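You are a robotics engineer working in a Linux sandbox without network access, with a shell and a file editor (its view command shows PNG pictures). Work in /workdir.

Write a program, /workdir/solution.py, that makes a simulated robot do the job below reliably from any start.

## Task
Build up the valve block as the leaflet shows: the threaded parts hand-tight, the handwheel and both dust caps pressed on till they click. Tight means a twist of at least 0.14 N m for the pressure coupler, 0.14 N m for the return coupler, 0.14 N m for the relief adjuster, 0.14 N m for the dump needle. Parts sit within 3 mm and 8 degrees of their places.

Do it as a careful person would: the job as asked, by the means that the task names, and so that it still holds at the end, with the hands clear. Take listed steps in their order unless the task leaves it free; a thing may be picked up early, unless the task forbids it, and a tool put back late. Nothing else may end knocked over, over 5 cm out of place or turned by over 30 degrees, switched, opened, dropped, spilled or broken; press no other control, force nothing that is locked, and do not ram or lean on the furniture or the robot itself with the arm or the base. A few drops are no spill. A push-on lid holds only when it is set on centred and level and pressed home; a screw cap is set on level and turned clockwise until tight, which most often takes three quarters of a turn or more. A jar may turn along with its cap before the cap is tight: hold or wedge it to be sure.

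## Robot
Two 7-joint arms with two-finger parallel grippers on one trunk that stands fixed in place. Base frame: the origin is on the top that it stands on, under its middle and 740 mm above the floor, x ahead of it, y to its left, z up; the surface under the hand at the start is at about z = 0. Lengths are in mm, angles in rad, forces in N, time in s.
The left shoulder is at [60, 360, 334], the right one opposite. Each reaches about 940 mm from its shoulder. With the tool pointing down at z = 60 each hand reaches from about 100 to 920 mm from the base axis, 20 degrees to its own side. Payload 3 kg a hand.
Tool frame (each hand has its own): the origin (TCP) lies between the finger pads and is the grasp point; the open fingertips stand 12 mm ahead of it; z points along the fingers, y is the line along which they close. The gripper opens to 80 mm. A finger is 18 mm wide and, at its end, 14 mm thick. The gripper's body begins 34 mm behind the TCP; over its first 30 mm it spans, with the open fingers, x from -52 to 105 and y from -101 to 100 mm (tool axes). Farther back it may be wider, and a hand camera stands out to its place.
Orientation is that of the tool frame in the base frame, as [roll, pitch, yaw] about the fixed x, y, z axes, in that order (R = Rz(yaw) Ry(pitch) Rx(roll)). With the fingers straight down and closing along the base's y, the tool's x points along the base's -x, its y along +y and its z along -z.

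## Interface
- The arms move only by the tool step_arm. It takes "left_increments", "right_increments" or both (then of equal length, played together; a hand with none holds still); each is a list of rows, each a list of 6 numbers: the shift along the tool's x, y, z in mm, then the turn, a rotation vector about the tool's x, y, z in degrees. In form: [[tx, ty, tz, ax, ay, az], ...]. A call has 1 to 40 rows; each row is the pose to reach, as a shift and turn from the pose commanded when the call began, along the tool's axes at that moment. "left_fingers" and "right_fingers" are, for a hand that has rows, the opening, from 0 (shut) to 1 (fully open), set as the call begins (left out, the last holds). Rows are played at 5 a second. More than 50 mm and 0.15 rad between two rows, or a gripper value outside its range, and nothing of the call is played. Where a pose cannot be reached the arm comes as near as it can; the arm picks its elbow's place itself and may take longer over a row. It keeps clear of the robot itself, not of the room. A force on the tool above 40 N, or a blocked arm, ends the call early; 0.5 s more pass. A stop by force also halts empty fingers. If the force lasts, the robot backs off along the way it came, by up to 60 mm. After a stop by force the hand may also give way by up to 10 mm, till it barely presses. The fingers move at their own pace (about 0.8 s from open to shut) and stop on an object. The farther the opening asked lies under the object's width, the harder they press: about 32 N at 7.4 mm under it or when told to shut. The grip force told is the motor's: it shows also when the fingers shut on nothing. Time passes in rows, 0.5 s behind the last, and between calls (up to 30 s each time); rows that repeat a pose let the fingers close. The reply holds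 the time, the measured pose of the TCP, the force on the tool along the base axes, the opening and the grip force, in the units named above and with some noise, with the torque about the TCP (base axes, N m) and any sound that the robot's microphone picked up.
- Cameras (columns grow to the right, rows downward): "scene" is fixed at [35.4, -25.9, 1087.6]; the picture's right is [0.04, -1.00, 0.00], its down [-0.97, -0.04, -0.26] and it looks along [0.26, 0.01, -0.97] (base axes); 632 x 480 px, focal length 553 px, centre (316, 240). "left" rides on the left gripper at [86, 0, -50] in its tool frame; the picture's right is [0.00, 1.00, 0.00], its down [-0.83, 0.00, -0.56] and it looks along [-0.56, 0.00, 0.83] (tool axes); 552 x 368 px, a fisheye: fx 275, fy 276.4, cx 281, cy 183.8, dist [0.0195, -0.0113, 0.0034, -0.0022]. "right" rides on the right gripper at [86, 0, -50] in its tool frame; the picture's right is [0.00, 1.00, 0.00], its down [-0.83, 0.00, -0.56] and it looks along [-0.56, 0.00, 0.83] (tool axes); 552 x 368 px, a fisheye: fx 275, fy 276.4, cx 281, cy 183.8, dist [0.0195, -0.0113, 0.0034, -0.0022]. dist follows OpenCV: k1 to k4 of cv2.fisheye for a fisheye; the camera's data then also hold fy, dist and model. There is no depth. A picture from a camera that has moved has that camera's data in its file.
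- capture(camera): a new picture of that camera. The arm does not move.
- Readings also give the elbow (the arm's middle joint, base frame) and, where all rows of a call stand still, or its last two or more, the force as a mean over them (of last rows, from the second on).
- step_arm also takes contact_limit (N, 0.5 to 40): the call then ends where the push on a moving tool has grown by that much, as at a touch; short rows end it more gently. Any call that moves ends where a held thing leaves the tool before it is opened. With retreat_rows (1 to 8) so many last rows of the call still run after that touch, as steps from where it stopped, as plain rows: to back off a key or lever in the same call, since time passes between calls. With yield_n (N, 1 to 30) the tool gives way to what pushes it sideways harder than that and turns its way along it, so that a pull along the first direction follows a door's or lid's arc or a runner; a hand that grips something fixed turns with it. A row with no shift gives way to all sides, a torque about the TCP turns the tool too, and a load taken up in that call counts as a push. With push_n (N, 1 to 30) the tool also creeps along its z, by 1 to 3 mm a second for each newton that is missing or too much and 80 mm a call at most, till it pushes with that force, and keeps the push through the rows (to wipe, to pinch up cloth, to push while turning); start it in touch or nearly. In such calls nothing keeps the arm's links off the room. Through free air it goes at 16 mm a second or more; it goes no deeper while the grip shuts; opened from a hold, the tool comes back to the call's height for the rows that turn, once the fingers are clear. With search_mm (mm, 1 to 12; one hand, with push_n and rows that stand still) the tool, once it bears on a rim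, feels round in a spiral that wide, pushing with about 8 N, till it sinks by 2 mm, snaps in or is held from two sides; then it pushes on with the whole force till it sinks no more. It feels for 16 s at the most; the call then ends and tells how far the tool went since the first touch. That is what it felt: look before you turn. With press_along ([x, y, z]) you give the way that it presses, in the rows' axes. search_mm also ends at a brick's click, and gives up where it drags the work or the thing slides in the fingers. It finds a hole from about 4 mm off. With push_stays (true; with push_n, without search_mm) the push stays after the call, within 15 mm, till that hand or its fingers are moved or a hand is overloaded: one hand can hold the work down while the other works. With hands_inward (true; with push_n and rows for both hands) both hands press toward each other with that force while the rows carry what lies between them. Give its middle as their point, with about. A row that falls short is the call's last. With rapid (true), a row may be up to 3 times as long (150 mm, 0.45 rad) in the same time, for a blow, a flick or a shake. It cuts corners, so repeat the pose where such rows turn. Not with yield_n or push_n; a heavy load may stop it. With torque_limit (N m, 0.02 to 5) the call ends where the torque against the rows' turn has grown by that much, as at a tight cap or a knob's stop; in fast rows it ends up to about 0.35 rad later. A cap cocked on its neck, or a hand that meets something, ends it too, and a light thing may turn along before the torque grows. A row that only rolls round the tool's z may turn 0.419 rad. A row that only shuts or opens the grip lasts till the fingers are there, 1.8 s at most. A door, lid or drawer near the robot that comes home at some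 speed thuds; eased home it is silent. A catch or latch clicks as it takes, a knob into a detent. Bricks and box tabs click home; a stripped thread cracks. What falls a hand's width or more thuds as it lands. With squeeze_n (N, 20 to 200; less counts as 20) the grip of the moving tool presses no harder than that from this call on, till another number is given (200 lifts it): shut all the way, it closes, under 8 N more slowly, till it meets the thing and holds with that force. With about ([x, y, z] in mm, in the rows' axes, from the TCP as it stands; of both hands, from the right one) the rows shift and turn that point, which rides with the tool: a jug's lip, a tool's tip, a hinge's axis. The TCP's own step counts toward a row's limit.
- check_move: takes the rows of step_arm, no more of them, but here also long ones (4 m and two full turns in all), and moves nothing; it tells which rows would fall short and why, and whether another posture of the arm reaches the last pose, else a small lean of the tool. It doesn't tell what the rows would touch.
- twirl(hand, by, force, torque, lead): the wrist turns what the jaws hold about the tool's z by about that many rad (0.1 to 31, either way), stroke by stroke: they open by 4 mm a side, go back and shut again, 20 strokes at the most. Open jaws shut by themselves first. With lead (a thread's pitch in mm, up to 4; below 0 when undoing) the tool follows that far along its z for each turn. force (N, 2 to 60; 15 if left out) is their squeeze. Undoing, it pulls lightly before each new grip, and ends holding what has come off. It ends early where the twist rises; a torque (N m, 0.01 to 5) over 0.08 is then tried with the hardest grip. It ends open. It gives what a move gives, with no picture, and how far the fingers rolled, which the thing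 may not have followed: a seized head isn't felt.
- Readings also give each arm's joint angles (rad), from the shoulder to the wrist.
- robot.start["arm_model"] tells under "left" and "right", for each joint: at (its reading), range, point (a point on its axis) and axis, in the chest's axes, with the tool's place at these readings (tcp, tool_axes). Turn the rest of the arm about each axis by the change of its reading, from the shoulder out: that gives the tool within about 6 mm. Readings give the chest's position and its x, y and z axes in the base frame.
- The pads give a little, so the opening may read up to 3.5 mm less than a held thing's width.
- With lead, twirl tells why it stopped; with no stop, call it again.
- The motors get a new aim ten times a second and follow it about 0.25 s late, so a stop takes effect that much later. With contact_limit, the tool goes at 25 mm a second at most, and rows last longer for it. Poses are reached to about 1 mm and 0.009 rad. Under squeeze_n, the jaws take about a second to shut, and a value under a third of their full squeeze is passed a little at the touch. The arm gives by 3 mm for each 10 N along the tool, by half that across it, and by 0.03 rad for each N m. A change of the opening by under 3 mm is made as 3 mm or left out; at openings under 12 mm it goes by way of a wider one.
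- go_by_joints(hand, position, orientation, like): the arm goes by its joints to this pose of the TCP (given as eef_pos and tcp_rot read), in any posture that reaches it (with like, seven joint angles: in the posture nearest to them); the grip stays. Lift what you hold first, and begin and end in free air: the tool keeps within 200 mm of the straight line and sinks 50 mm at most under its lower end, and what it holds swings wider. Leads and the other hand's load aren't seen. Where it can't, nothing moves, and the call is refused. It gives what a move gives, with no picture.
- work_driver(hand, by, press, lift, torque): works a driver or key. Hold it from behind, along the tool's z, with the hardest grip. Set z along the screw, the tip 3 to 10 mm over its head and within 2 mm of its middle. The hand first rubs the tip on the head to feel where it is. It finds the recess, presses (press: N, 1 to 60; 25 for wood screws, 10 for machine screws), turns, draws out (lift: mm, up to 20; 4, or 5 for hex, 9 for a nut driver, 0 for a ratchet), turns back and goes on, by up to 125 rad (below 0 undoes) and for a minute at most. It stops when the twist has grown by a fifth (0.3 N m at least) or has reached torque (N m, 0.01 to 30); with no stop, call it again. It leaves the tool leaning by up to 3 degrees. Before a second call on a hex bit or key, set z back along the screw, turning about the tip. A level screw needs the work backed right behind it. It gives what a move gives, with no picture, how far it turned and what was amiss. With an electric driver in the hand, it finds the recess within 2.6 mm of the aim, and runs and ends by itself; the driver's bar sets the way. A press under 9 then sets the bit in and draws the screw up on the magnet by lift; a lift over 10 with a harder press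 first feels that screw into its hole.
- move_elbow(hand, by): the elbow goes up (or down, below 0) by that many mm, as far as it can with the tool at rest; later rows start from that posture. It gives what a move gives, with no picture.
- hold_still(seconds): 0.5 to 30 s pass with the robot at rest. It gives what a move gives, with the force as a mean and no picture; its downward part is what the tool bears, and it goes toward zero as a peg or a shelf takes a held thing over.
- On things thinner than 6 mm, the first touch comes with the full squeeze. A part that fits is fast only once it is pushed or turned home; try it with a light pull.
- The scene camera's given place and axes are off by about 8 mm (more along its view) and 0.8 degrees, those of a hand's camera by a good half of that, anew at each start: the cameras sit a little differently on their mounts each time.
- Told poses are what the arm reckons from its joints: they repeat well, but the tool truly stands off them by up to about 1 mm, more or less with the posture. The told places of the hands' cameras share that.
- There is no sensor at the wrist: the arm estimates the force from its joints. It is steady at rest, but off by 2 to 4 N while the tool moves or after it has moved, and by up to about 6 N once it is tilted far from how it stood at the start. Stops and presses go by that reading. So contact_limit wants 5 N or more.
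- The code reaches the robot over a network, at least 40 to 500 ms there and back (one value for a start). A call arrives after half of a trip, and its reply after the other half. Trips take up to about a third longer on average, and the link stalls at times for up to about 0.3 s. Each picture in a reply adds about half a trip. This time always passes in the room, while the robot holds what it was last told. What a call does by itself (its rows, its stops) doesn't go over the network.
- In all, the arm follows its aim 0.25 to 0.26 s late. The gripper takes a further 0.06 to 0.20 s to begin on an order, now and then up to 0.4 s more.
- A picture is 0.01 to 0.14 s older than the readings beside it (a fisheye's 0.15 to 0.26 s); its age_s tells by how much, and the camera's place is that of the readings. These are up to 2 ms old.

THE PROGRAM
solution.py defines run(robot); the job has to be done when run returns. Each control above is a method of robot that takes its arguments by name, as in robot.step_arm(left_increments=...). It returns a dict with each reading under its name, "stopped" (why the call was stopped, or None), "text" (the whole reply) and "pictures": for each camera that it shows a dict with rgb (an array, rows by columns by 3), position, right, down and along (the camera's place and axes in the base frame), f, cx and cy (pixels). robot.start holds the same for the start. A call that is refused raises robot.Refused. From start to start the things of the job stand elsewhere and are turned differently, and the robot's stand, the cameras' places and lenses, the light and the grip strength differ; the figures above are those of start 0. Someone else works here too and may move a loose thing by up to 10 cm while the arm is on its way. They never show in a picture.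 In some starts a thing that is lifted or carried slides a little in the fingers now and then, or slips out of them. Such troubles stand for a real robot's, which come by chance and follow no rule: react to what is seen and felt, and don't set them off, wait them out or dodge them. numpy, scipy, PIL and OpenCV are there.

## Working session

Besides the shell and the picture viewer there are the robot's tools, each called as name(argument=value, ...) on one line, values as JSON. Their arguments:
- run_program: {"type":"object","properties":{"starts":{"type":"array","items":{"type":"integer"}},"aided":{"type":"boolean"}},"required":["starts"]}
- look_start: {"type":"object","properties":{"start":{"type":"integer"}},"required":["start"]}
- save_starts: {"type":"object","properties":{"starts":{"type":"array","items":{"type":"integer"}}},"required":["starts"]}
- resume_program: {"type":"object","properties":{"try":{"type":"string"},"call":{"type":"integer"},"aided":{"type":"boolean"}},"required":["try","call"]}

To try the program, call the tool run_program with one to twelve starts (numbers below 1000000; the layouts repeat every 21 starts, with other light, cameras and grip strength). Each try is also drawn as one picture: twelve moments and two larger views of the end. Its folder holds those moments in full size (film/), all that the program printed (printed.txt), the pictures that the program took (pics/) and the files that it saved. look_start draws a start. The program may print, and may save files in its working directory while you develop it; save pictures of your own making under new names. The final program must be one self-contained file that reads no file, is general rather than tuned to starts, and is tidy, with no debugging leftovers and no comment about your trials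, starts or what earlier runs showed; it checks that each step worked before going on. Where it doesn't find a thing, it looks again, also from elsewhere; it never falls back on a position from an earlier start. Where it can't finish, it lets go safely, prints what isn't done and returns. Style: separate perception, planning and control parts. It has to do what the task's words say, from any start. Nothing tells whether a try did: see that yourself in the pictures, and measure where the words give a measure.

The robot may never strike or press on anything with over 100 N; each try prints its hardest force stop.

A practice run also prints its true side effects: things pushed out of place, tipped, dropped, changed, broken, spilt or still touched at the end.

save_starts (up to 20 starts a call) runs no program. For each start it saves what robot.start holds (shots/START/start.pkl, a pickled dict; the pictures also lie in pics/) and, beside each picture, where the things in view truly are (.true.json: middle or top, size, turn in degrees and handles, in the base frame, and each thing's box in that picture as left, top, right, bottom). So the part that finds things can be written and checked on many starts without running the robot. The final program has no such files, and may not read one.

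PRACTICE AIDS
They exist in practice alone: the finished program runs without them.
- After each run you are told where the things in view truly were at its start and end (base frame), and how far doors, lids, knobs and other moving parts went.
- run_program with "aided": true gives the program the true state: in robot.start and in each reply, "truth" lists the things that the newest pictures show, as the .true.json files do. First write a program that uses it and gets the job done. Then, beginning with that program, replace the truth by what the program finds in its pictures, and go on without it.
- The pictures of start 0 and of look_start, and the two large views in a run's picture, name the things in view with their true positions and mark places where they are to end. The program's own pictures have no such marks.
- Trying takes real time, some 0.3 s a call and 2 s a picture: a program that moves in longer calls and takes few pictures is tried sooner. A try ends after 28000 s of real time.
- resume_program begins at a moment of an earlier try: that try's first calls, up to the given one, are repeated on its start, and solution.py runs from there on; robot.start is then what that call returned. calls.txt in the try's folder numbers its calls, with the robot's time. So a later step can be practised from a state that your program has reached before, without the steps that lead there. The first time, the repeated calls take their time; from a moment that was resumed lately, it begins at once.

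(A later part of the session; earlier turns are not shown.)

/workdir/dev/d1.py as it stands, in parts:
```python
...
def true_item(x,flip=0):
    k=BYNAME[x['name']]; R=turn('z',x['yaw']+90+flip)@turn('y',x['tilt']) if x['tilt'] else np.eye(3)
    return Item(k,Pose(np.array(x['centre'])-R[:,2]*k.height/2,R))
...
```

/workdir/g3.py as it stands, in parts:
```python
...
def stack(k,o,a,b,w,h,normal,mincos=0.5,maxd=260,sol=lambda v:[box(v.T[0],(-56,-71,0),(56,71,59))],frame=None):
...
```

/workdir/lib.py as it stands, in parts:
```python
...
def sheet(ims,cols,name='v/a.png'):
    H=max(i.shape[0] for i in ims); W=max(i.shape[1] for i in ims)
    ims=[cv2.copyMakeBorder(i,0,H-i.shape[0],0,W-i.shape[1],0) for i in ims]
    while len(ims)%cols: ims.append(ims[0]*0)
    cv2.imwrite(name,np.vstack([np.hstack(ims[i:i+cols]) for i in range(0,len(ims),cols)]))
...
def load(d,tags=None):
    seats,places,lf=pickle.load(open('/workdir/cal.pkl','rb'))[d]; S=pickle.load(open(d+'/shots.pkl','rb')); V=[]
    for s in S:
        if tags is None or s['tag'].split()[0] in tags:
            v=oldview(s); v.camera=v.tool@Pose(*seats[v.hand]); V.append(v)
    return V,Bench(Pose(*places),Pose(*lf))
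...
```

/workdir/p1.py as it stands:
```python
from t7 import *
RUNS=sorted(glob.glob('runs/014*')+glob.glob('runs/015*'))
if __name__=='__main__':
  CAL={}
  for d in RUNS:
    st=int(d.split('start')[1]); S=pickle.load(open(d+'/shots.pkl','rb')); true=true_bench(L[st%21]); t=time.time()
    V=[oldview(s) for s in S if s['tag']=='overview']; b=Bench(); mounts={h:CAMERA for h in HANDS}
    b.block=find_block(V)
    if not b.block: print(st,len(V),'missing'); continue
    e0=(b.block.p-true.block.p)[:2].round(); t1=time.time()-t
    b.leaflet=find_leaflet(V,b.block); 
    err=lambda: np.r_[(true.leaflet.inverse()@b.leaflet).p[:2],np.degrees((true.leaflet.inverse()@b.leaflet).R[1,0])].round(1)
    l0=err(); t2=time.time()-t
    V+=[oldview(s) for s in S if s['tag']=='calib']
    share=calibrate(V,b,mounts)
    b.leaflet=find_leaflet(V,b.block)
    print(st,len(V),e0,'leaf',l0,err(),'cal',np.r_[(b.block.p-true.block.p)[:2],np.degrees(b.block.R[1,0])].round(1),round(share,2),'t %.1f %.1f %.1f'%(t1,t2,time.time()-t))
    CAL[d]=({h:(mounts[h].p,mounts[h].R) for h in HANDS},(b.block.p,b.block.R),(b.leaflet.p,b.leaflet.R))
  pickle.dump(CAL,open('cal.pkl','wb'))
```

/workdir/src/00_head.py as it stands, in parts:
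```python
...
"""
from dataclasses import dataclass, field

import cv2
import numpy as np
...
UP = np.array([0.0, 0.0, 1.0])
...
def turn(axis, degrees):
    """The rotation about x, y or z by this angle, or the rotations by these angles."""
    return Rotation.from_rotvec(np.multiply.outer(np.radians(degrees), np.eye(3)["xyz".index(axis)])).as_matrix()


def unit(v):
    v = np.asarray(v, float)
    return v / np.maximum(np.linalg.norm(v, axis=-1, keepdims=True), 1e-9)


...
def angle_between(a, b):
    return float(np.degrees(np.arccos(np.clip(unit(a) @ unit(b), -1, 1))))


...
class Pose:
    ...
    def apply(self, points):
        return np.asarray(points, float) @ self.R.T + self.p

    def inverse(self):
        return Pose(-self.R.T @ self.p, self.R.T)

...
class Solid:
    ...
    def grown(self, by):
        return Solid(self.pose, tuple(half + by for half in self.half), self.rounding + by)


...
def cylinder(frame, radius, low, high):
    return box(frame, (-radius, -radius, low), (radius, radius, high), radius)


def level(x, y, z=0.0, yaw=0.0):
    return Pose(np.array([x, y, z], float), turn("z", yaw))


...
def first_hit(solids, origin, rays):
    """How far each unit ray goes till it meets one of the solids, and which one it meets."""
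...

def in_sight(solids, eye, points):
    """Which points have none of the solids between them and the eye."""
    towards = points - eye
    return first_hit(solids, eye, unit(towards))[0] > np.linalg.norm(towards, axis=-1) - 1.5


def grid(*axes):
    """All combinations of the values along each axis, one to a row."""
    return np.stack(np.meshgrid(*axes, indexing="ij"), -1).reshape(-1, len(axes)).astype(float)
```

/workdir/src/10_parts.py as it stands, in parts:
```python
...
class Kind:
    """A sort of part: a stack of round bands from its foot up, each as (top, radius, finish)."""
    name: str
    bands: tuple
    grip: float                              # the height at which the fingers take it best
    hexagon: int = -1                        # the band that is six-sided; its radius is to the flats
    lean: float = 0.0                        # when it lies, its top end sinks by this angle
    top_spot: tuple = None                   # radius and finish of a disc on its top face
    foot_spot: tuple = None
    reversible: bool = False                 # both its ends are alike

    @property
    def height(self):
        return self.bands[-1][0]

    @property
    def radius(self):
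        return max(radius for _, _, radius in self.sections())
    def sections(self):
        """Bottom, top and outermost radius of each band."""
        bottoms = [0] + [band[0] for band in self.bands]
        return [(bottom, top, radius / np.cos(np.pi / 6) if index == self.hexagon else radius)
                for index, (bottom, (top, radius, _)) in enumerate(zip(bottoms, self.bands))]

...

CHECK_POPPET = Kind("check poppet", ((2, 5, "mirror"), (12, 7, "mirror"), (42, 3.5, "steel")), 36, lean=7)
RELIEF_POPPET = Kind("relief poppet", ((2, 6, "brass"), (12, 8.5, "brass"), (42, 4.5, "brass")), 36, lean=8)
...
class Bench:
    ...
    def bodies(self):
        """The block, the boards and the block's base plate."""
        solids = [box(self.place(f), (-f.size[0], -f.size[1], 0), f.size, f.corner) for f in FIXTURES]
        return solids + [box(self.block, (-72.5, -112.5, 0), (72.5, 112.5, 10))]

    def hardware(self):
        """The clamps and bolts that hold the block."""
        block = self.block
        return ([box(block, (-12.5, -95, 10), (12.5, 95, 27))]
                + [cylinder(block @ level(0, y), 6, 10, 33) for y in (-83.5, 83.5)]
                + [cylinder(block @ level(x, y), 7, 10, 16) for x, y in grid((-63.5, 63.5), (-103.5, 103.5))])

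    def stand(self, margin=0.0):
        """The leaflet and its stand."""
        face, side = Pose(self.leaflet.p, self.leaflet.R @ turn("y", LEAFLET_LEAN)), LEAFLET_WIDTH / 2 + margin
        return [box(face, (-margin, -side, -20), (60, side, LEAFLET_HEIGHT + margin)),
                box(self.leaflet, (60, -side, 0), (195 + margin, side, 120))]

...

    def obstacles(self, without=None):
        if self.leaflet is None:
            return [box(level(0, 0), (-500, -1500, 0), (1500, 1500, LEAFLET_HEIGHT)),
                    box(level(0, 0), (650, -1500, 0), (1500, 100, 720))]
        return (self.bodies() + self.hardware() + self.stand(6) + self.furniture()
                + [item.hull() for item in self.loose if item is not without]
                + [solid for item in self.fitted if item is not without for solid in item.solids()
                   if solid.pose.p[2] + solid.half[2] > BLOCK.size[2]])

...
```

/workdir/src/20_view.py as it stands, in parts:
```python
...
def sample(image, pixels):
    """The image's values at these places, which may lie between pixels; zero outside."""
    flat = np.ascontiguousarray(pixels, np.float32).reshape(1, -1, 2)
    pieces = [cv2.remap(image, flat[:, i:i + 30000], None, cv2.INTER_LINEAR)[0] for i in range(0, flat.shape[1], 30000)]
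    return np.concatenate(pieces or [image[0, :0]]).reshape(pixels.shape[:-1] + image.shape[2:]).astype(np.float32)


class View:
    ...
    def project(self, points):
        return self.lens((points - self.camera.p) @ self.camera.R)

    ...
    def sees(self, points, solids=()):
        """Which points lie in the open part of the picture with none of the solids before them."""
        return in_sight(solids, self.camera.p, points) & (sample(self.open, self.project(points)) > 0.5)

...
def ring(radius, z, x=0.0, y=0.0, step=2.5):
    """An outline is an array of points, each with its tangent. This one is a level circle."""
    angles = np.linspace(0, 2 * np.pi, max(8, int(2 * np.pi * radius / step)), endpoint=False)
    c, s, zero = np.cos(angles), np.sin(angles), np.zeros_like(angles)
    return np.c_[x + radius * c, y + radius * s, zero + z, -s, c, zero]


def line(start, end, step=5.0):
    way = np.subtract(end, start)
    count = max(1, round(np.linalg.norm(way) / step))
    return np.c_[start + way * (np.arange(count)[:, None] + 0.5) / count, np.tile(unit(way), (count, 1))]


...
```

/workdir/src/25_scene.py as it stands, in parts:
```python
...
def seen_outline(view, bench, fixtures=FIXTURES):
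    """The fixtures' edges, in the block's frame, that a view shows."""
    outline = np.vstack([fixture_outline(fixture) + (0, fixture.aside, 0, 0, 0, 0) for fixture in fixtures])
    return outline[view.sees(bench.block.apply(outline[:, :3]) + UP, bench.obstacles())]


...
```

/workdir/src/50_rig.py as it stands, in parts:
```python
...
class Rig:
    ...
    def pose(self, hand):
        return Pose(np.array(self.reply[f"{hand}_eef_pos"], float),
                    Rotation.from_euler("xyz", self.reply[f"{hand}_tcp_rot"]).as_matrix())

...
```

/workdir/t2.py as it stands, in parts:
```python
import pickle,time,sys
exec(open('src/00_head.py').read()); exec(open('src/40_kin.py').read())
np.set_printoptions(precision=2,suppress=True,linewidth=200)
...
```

View /workdir/v/a.png

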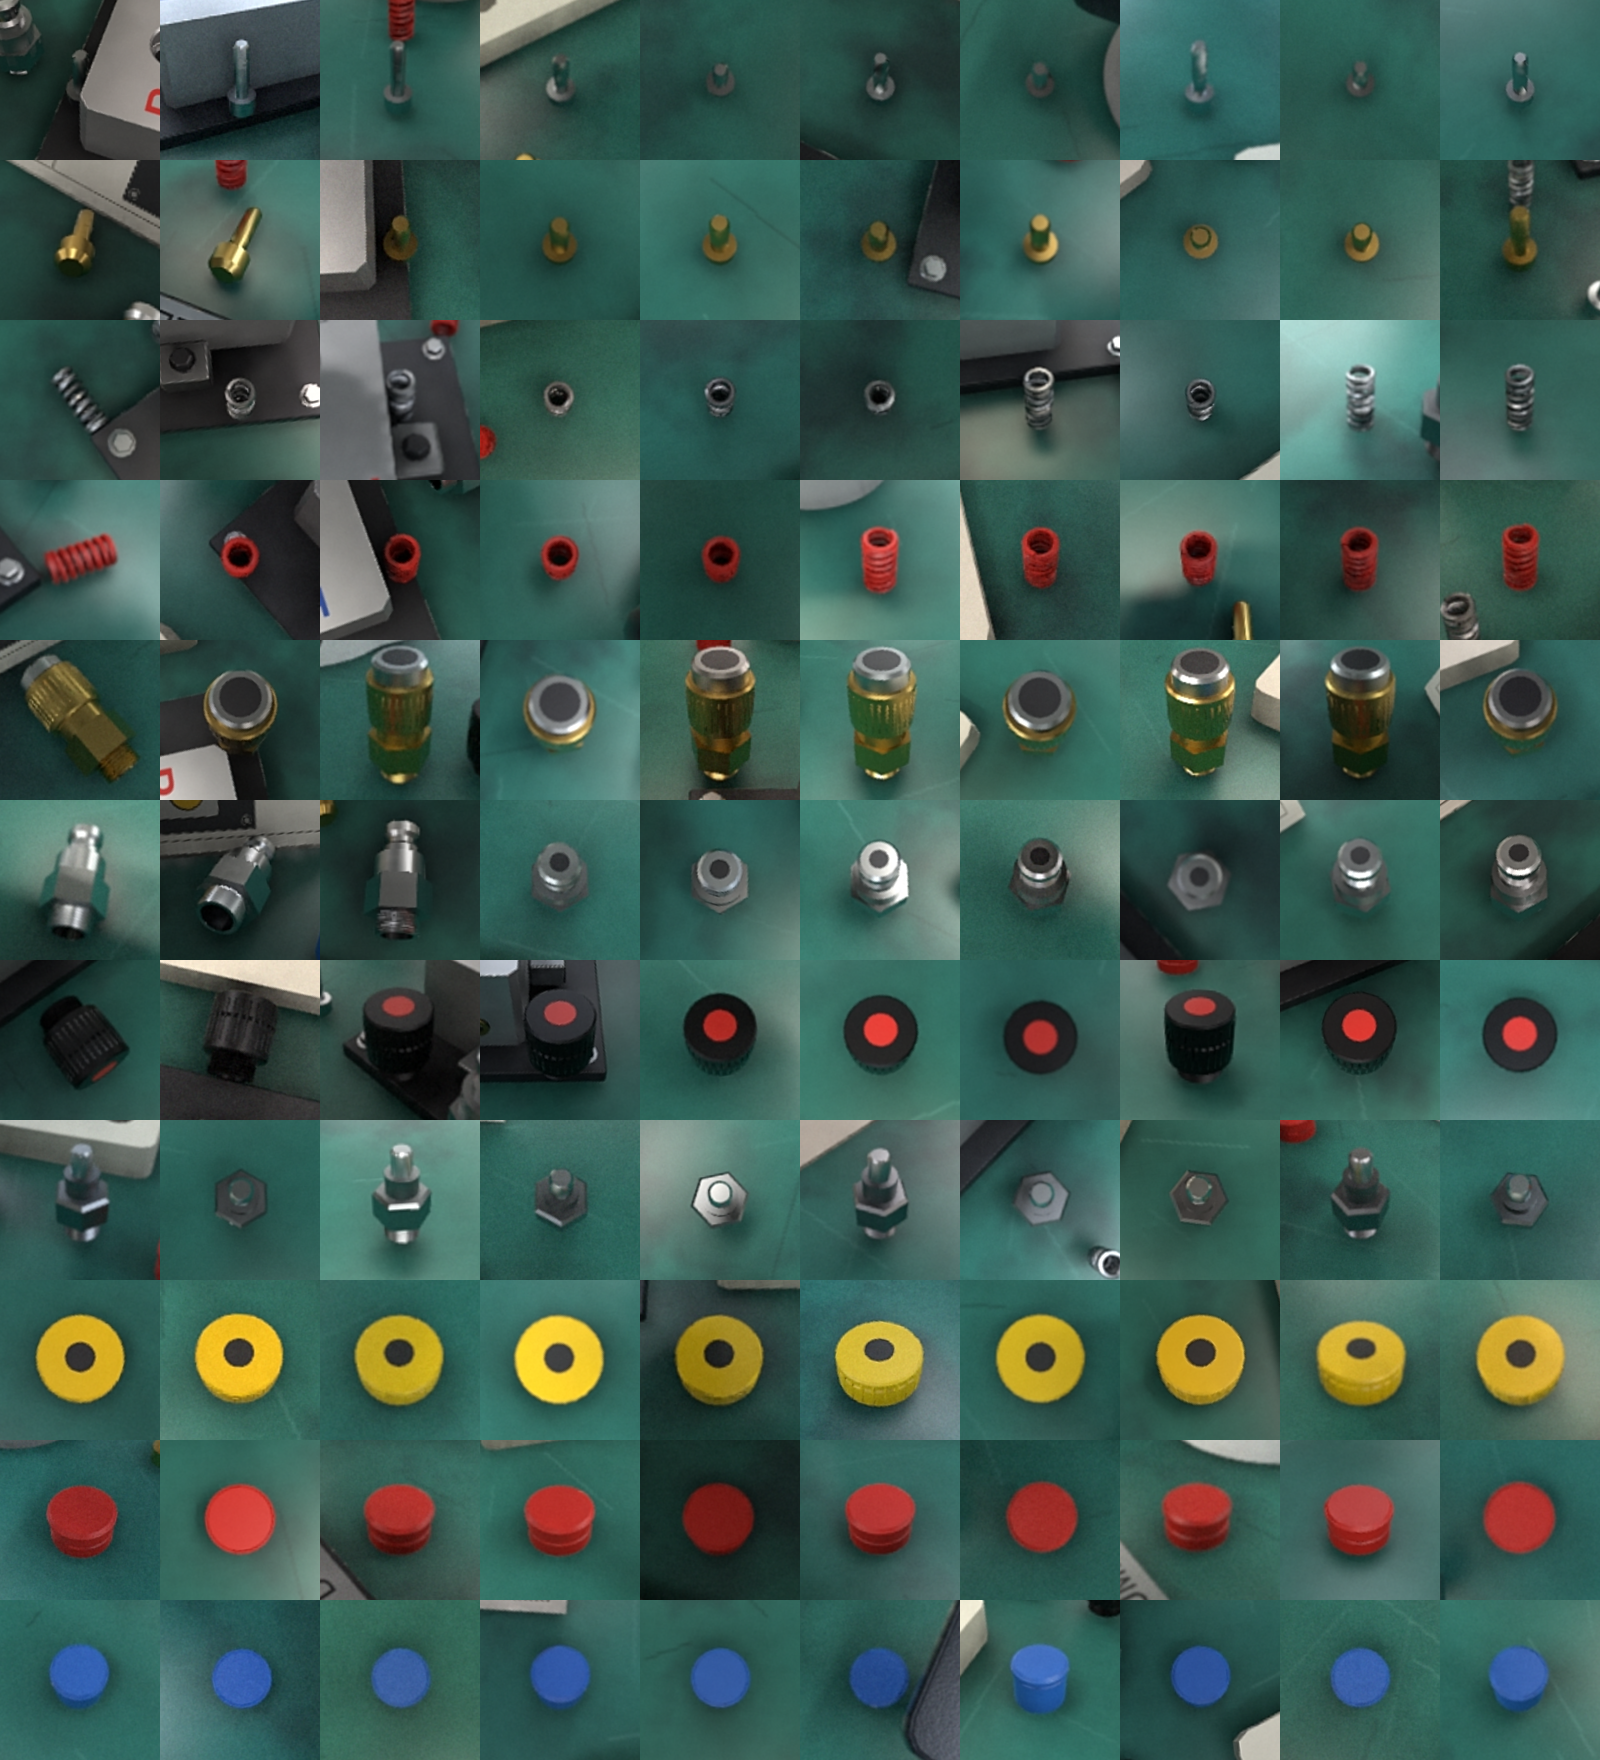

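```bash
cd /workdir && python - <<'E'
s=open('src/10_parts.py').read()
a=s.index('CHECK_POPPET = '); b=s.index('PORTS = ')
s=s[:a]+'''CHECK_POPPET = Kind("check poppet", "steel", ((2, 5), (12, 7), (42, 3.5)), 36, lean=7)
RELIEF_POPPET = Kind("relief poppet", "brass", ((2, 6), (12, 8.5), (42, 4.5)), 36, lean=8)
CHECK_SPRING = Kind("check spring", "coil", ((32, 6.8),), 26, spots=((4.3, "coil"),) * 2, reversible=True)
RELIEF_SPRING = Kind("relief spring", "red", ((32, 8.3),), 26, spots=((5.3, "bore"),) * 2, reversible=True)
PRESSURE_COUPLER = Kind("pressure coupler", "brass", ((9, 10), (24, 13.5), (32, 12), (56, 15), (66, 12, "steel")), 46,
                        spots=((7.5, "bore"), (8.5, "black")), hexagon=1)
RETURN_COUPLER = Kind("return coupler", "steel", ((9, 10), (24, 13.5), (37, 12), (56, 9)), 39,
                      spots=((7.5, "bore"), (4.8, "black")), hexagon=1, lean=7)
ADJUSTER = Kind("relief adjuster", "black", ((9, 11.5), (38, 16)), 34, spots=(None, (7.5, "red")))
NEEDLE = Kind("dump needle", "steel", ((7, 2.5), (17, 9), (32, 12), (44, 8), (56, 5)), 35, hexagon=2)
WHEEL = Kind("dump handwheel", "yellow", ((17, 20),), 15, spots=((5.3, "bore"), (6.8, "black")))
RED_CAP = Kind("pressure dust cap", "red", ((18, 15.2),), 15, spots=((12.3, "red"), None))
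BLUE_CAP = Kind("return dust cap", "blue", ((19, 12.5), (23, 13.3)), 17, spots=((9.5, "blue"), None))

'''+s[b:]
s=s.replace('''    """A sort of part: a stack of round bands from its foot up, each as (top, radius, finish)."""
    name: str
    bands: tuple
    grip: float                              # the height at which the fingers take it best
    hexagon: int = -1                        # the band that is six-sided; its radius is to the flats
    lean: float = 0.0                        # when it lies, its top end sinks by this angle
    top_spot: tuple = None                   # radius and finish of a disc on its top face
    foot_spot: tuple = None
''','''    """A sort of part: a stack of round bands from its foot up."""
    name: str
    finish: str
    bands: tuple                             # each as top and radius, and its finish if that differs
    grip: float                              # the height at which the fingers take it best
    spots: tuple = (None, None)              # radius and finish of a disc on its foot, and on its top
    hexagon: int = -1                        # the band that is six-sided; its radius is to the flats
    lean: float = 0.0                        # when it lies, its top end sinks by this angle
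''').replace("(bottom, (top, radius, _))","(bottom, (top, radius, *_))")
s=s.replace('''    def obstacles(self, without=None):
''','''    def things(self, without=None):
        """All that is known to stand on the bench, as it hides things from a camera."""
        return (self.bodies() + self.hardware() + (self.stand() if self.leaflet else [])
                + [solid for item in self.loose + self.fitted if item is not without for solid in item.solids()])

    def obstacles(self, without=None):
''')
open('src/10_parts.py','w').write(s)
s=open('src/25_scene.py').read()
s=s.replace("+ UP, bench.obstacles())]","+ UP, bench.things())]")
open('src/25_scene.py','w').write(s)
s=open('src/00_head.py').read()
s=s.replace("from dataclasses import dataclass, field\n","from dataclasses import dataclass, field\nfrom functools import lru_cache\n")
open('src/00_head.py','w').write(s)
E
cat > src/30_match.py <<'E'


# ======================================================================================
# Perception: the parts
# ======================================================================================

MATERIALS = ("steel", "dull steel", "brass", "dull brass", "coil", "red", "blue", "yellow", "black", "bore")
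METALS = (MATERIALS.index("steel"), MATERIALS.index("brass"))     # dull where they mirror the bench


def tints(rgb):
    """Log ratios of red and of blue to green, and the log brightness."""
    red, green, blue = np.moveaxis(np.log(rgb + 14), -1, 0)
    return np.stack([red - green, blue - green, (red + green + blue) / 3], -1)


@lru_cache(maxsize=3000)
def sketch(kind, polar, distance):
    """What shows of a part, in its own frame, from a place at this angle to its axis, over its x.

    Returns points on its surface with their normals, materials and areas, and its edges with their lengths.
    """
    solids = [cylinder(level(0, 0), band[1] * (1.05 if index == kind.hexagon else 1), section[0], section[1])
              for index, (band, section) in enumerate(zip(kind.bands, kind.sections()))]
    side, middle = turn("y", polar), kind.height / 2 * UP
    eye, step = middle + distance * side[:, 2], np.sqrt(kind.radius * (kind.height + kind.radius) / 110)
    span = np.arange(-40, 40, step) + 40 % step + step / 2
    rays = unit(middle + grid(span, span, (0,)) @ side.T - eye)
    depth, band = first_hit(solids, eye, rays)
    points, band = (eye + rays * np.minimum(depth, 1e4)[:, None])[band >= 0], band[band >= 0]
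    radius = np.hypot(points[:, 0], points[:, 1])
    flat = radius < np.array([solid.rounding for solid in solids])[band] - 0.01
    normals = np.where(flat[:, None], UP * np.sign(eye[2] - points[:, 2:]), unit(points * (1, 1, 0)))
    materials = np.array([MATERIALS.index((*entry, kind.finish)[2]) for entry in kind.bands])[band]
    edges = []
    for end, spot in zip((0, kind.height), kind.spots):
        if spot:
            materials[flat & (radius < spot[0]) & (np.abs(points[:, 2] - end) < 0.1)] = MATERIALS.index(spot[1])
            edges.append(ring(spot[0], end, step=step))
    for solid in solids:
        low, high = solid.pose.p[2] + np.array([-1, 1]) * solid.half[2]
        edges += [ring(solid.rounding, z, step=step) for z in (low, high)]
        if eye[0] > solid.rounding * 1.5:
            x = solid.rounding ** 2 / eye[0]
            edges += [line((x, y, low), (x, y, high), step) for y in np.sqrt(solid.rounding ** 2 - x * x) * np.array([-1, 1])]
    edges = np.vstack(edges)
    edges = edges[in_sight([solid.grown(-0.15) for solid in solids], eye, edges[:, :3], 0)]
    lengths = step * np.linalg.norm(np.cross(edges[:, 3:], unit(eye - edges[:, :3])), axis=1)
    return np.c_[points, normals], materials, step ** 2, edges, lengths
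E
sed -i 's/def in_sight(solids, eye, points):/def in_sight(solids, eye, points, slack=1.5):/; s/np.linalg.norm(towards, axis=-1) - 1.5/np.linalg.norm(towards, axis=-1) - slack/' src/00_head.py
cat > p3.py <<'E'
from p1 import *
def truth_items(v):
    out=[]
    for x in v.truth or []:
        if x['name'] in BYNAME and not any(np.linalg.norm(o.centre-x['centre'])<4 for o in out): out.append(true_item(x))
    return out
if __name__=='__main__':
  D={m:[] for m in MATERIALS+('mat',)}
  for d in RUNS:
    V,B=load(d,('close','low'))
    for v in V:
        T=truth_items(v); tn=tints(v.rgb)
        g=v.rgb[::8,::8].reshape(-1,3); g=tints(g); g=g[g[:,0]<-0.3]; ref=np.median(g[:,2]) if len(g)>50 else None
        if ref is None: continue
        D['mat'].append(g[::20]-[0,0,ref])
        for it in T:
            if it.tilt>1 or np.linalg.norm(it.centre-v.camera.p)>200: continue
            eye=it.pose.inverse().apply(v.camera.p)-it.kind.height/2*UP; P=it.pose@level(0,0,0,np.degrees(np.arctan2(eye[1],eye[0])))
            s,m,a,e,l=sketch(it.kind,round(angle_between(eye,UP)),int(np.linalg.norm(eye)))
            pts=P.apply(s[:,:3]); n=s[:,3:]@P.R.T; r=unit(pts-v.camera.p); refl=r-2*(r*n).sum(1)[:,None]*n
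            m=m+(np.isin(m,METALS)&(refl[:,2]<0))
            ok=v.sees(pts+0.5*n,B.things()+[so for o in T if o is not it for so in o.solids()])
            px=v.project(pts); dist=np.linalg.norm(px[:,None]-v.project(P.apply(e[:,:3])),axis=-1).min(1); ok&=dist>2
            c=sample(tn,px)-[0,0,ref]
            for k,name in enumerate(MATERIALS): D[name].append(c[ok&(m==k)])
  ims=[]
  for k in D:
    c=np.vstack(D[k]); D[k]=c; print(k,len(c),'med',np.median(c,0),'sd',(np.percentile(c,84,0)-np.percentile(c,16,0))/2,'p3',np.percentile(c,3,0),'p97',np.percentile(c,97,0))
    H=np.histogram2d(-c[:,1],c[:,0],150,[[-1.5,2],[-1.5,2]])[0]; im=cv2.resize(np.uint8(255*np.sqrt(H/H.max())),None,fx=2,fy=2); im=cv2.cvtColor(im,cv2.COLOR_GRAY2BGR); cv2.line(im,(128,0),(128,300),(0,0,150)); cv2.line(im,(0,128),(300,128),(0,0,150)); cv2.putText(im,k,(5,15),0,0.5,(0,255,255)); ims.append(im)
  sheet(ims,4); pickle.dump(D,open('tints.pkl','wb'))
E
OMP_NUM_THREADS=1 python p3.py
```

```text
steel 6558 med [-0.04 -0.01  0.23] sd [0.06 0.03 0.37] p3 [-0.38 -0.07 -0.37] p97 [0.02 0.05 1.03]
dull steel 11197 med [-0.31 -0.05 -0.22] sd [0.32 0.04 0.33] p3 [-0.79 -0.32 -0.66] p97 [0.07 0.04 0.63]
brass 2323 med [ 0.13 -0.51  0.05] sd [0.1  0.12 0.4 ] p3 [-0.3  -0.79 -0.7 ] p97 [ 0.25 -0.2   0.91]
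dull brass 7080 med [-0.23 -0.55 -0.48] sd [0.29 0.09 0.21] p3 [-0.6  -0.79 -0.83] p97 [ 0.2  -0.28  0.15]
coil 12354 med [-0.06 -0.   -0.03] sd [0.06 0.03 0.36] p3 [-0.27 -0.07 -0.76] p97 [0.03 0.06 0.66]
red 14809 med [ 1.02 -0.08 -0.09] sd [0.18 0.04 0.27] p3 [ 0.5  -0.15 -0.73] p97 [1.23 0.01 0.3 ]
blue 5626 med [-0.47  0.51  0.14] sd [0.18 0.06 0.24] p3 [-0.77  0.3  -0.42] p97 [-0.17  0.6   0.56]
yellow 8109 med [ 0.16 -1.23  0.33] sd [0.04 0.28 0.22] p3 [ 0.07 -1.71 -0.19] p97 [ 0.22 -0.63  0.65]
black 8801 med [-0.03 -0.   -0.69] sd [0.16 0.04 0.54] p3 [-0.56 -0.11 -1.5 ] p97 [0.11 0.06 0.23]
bore 1261 med [ 1.   -0.06 -0.89] sd [0.29 0.04 0.36] p3 [ 0.25 -0.16 -1.51] p97 [ 1.38  0.01 -0.24]
mat 37459 med [-0.53 -0.08  0.  ] sd [0.12 0.03 0.17] p3 [-0.69 -0.13 -0.46] p97 [-0.32 -0.01  0.35]
```

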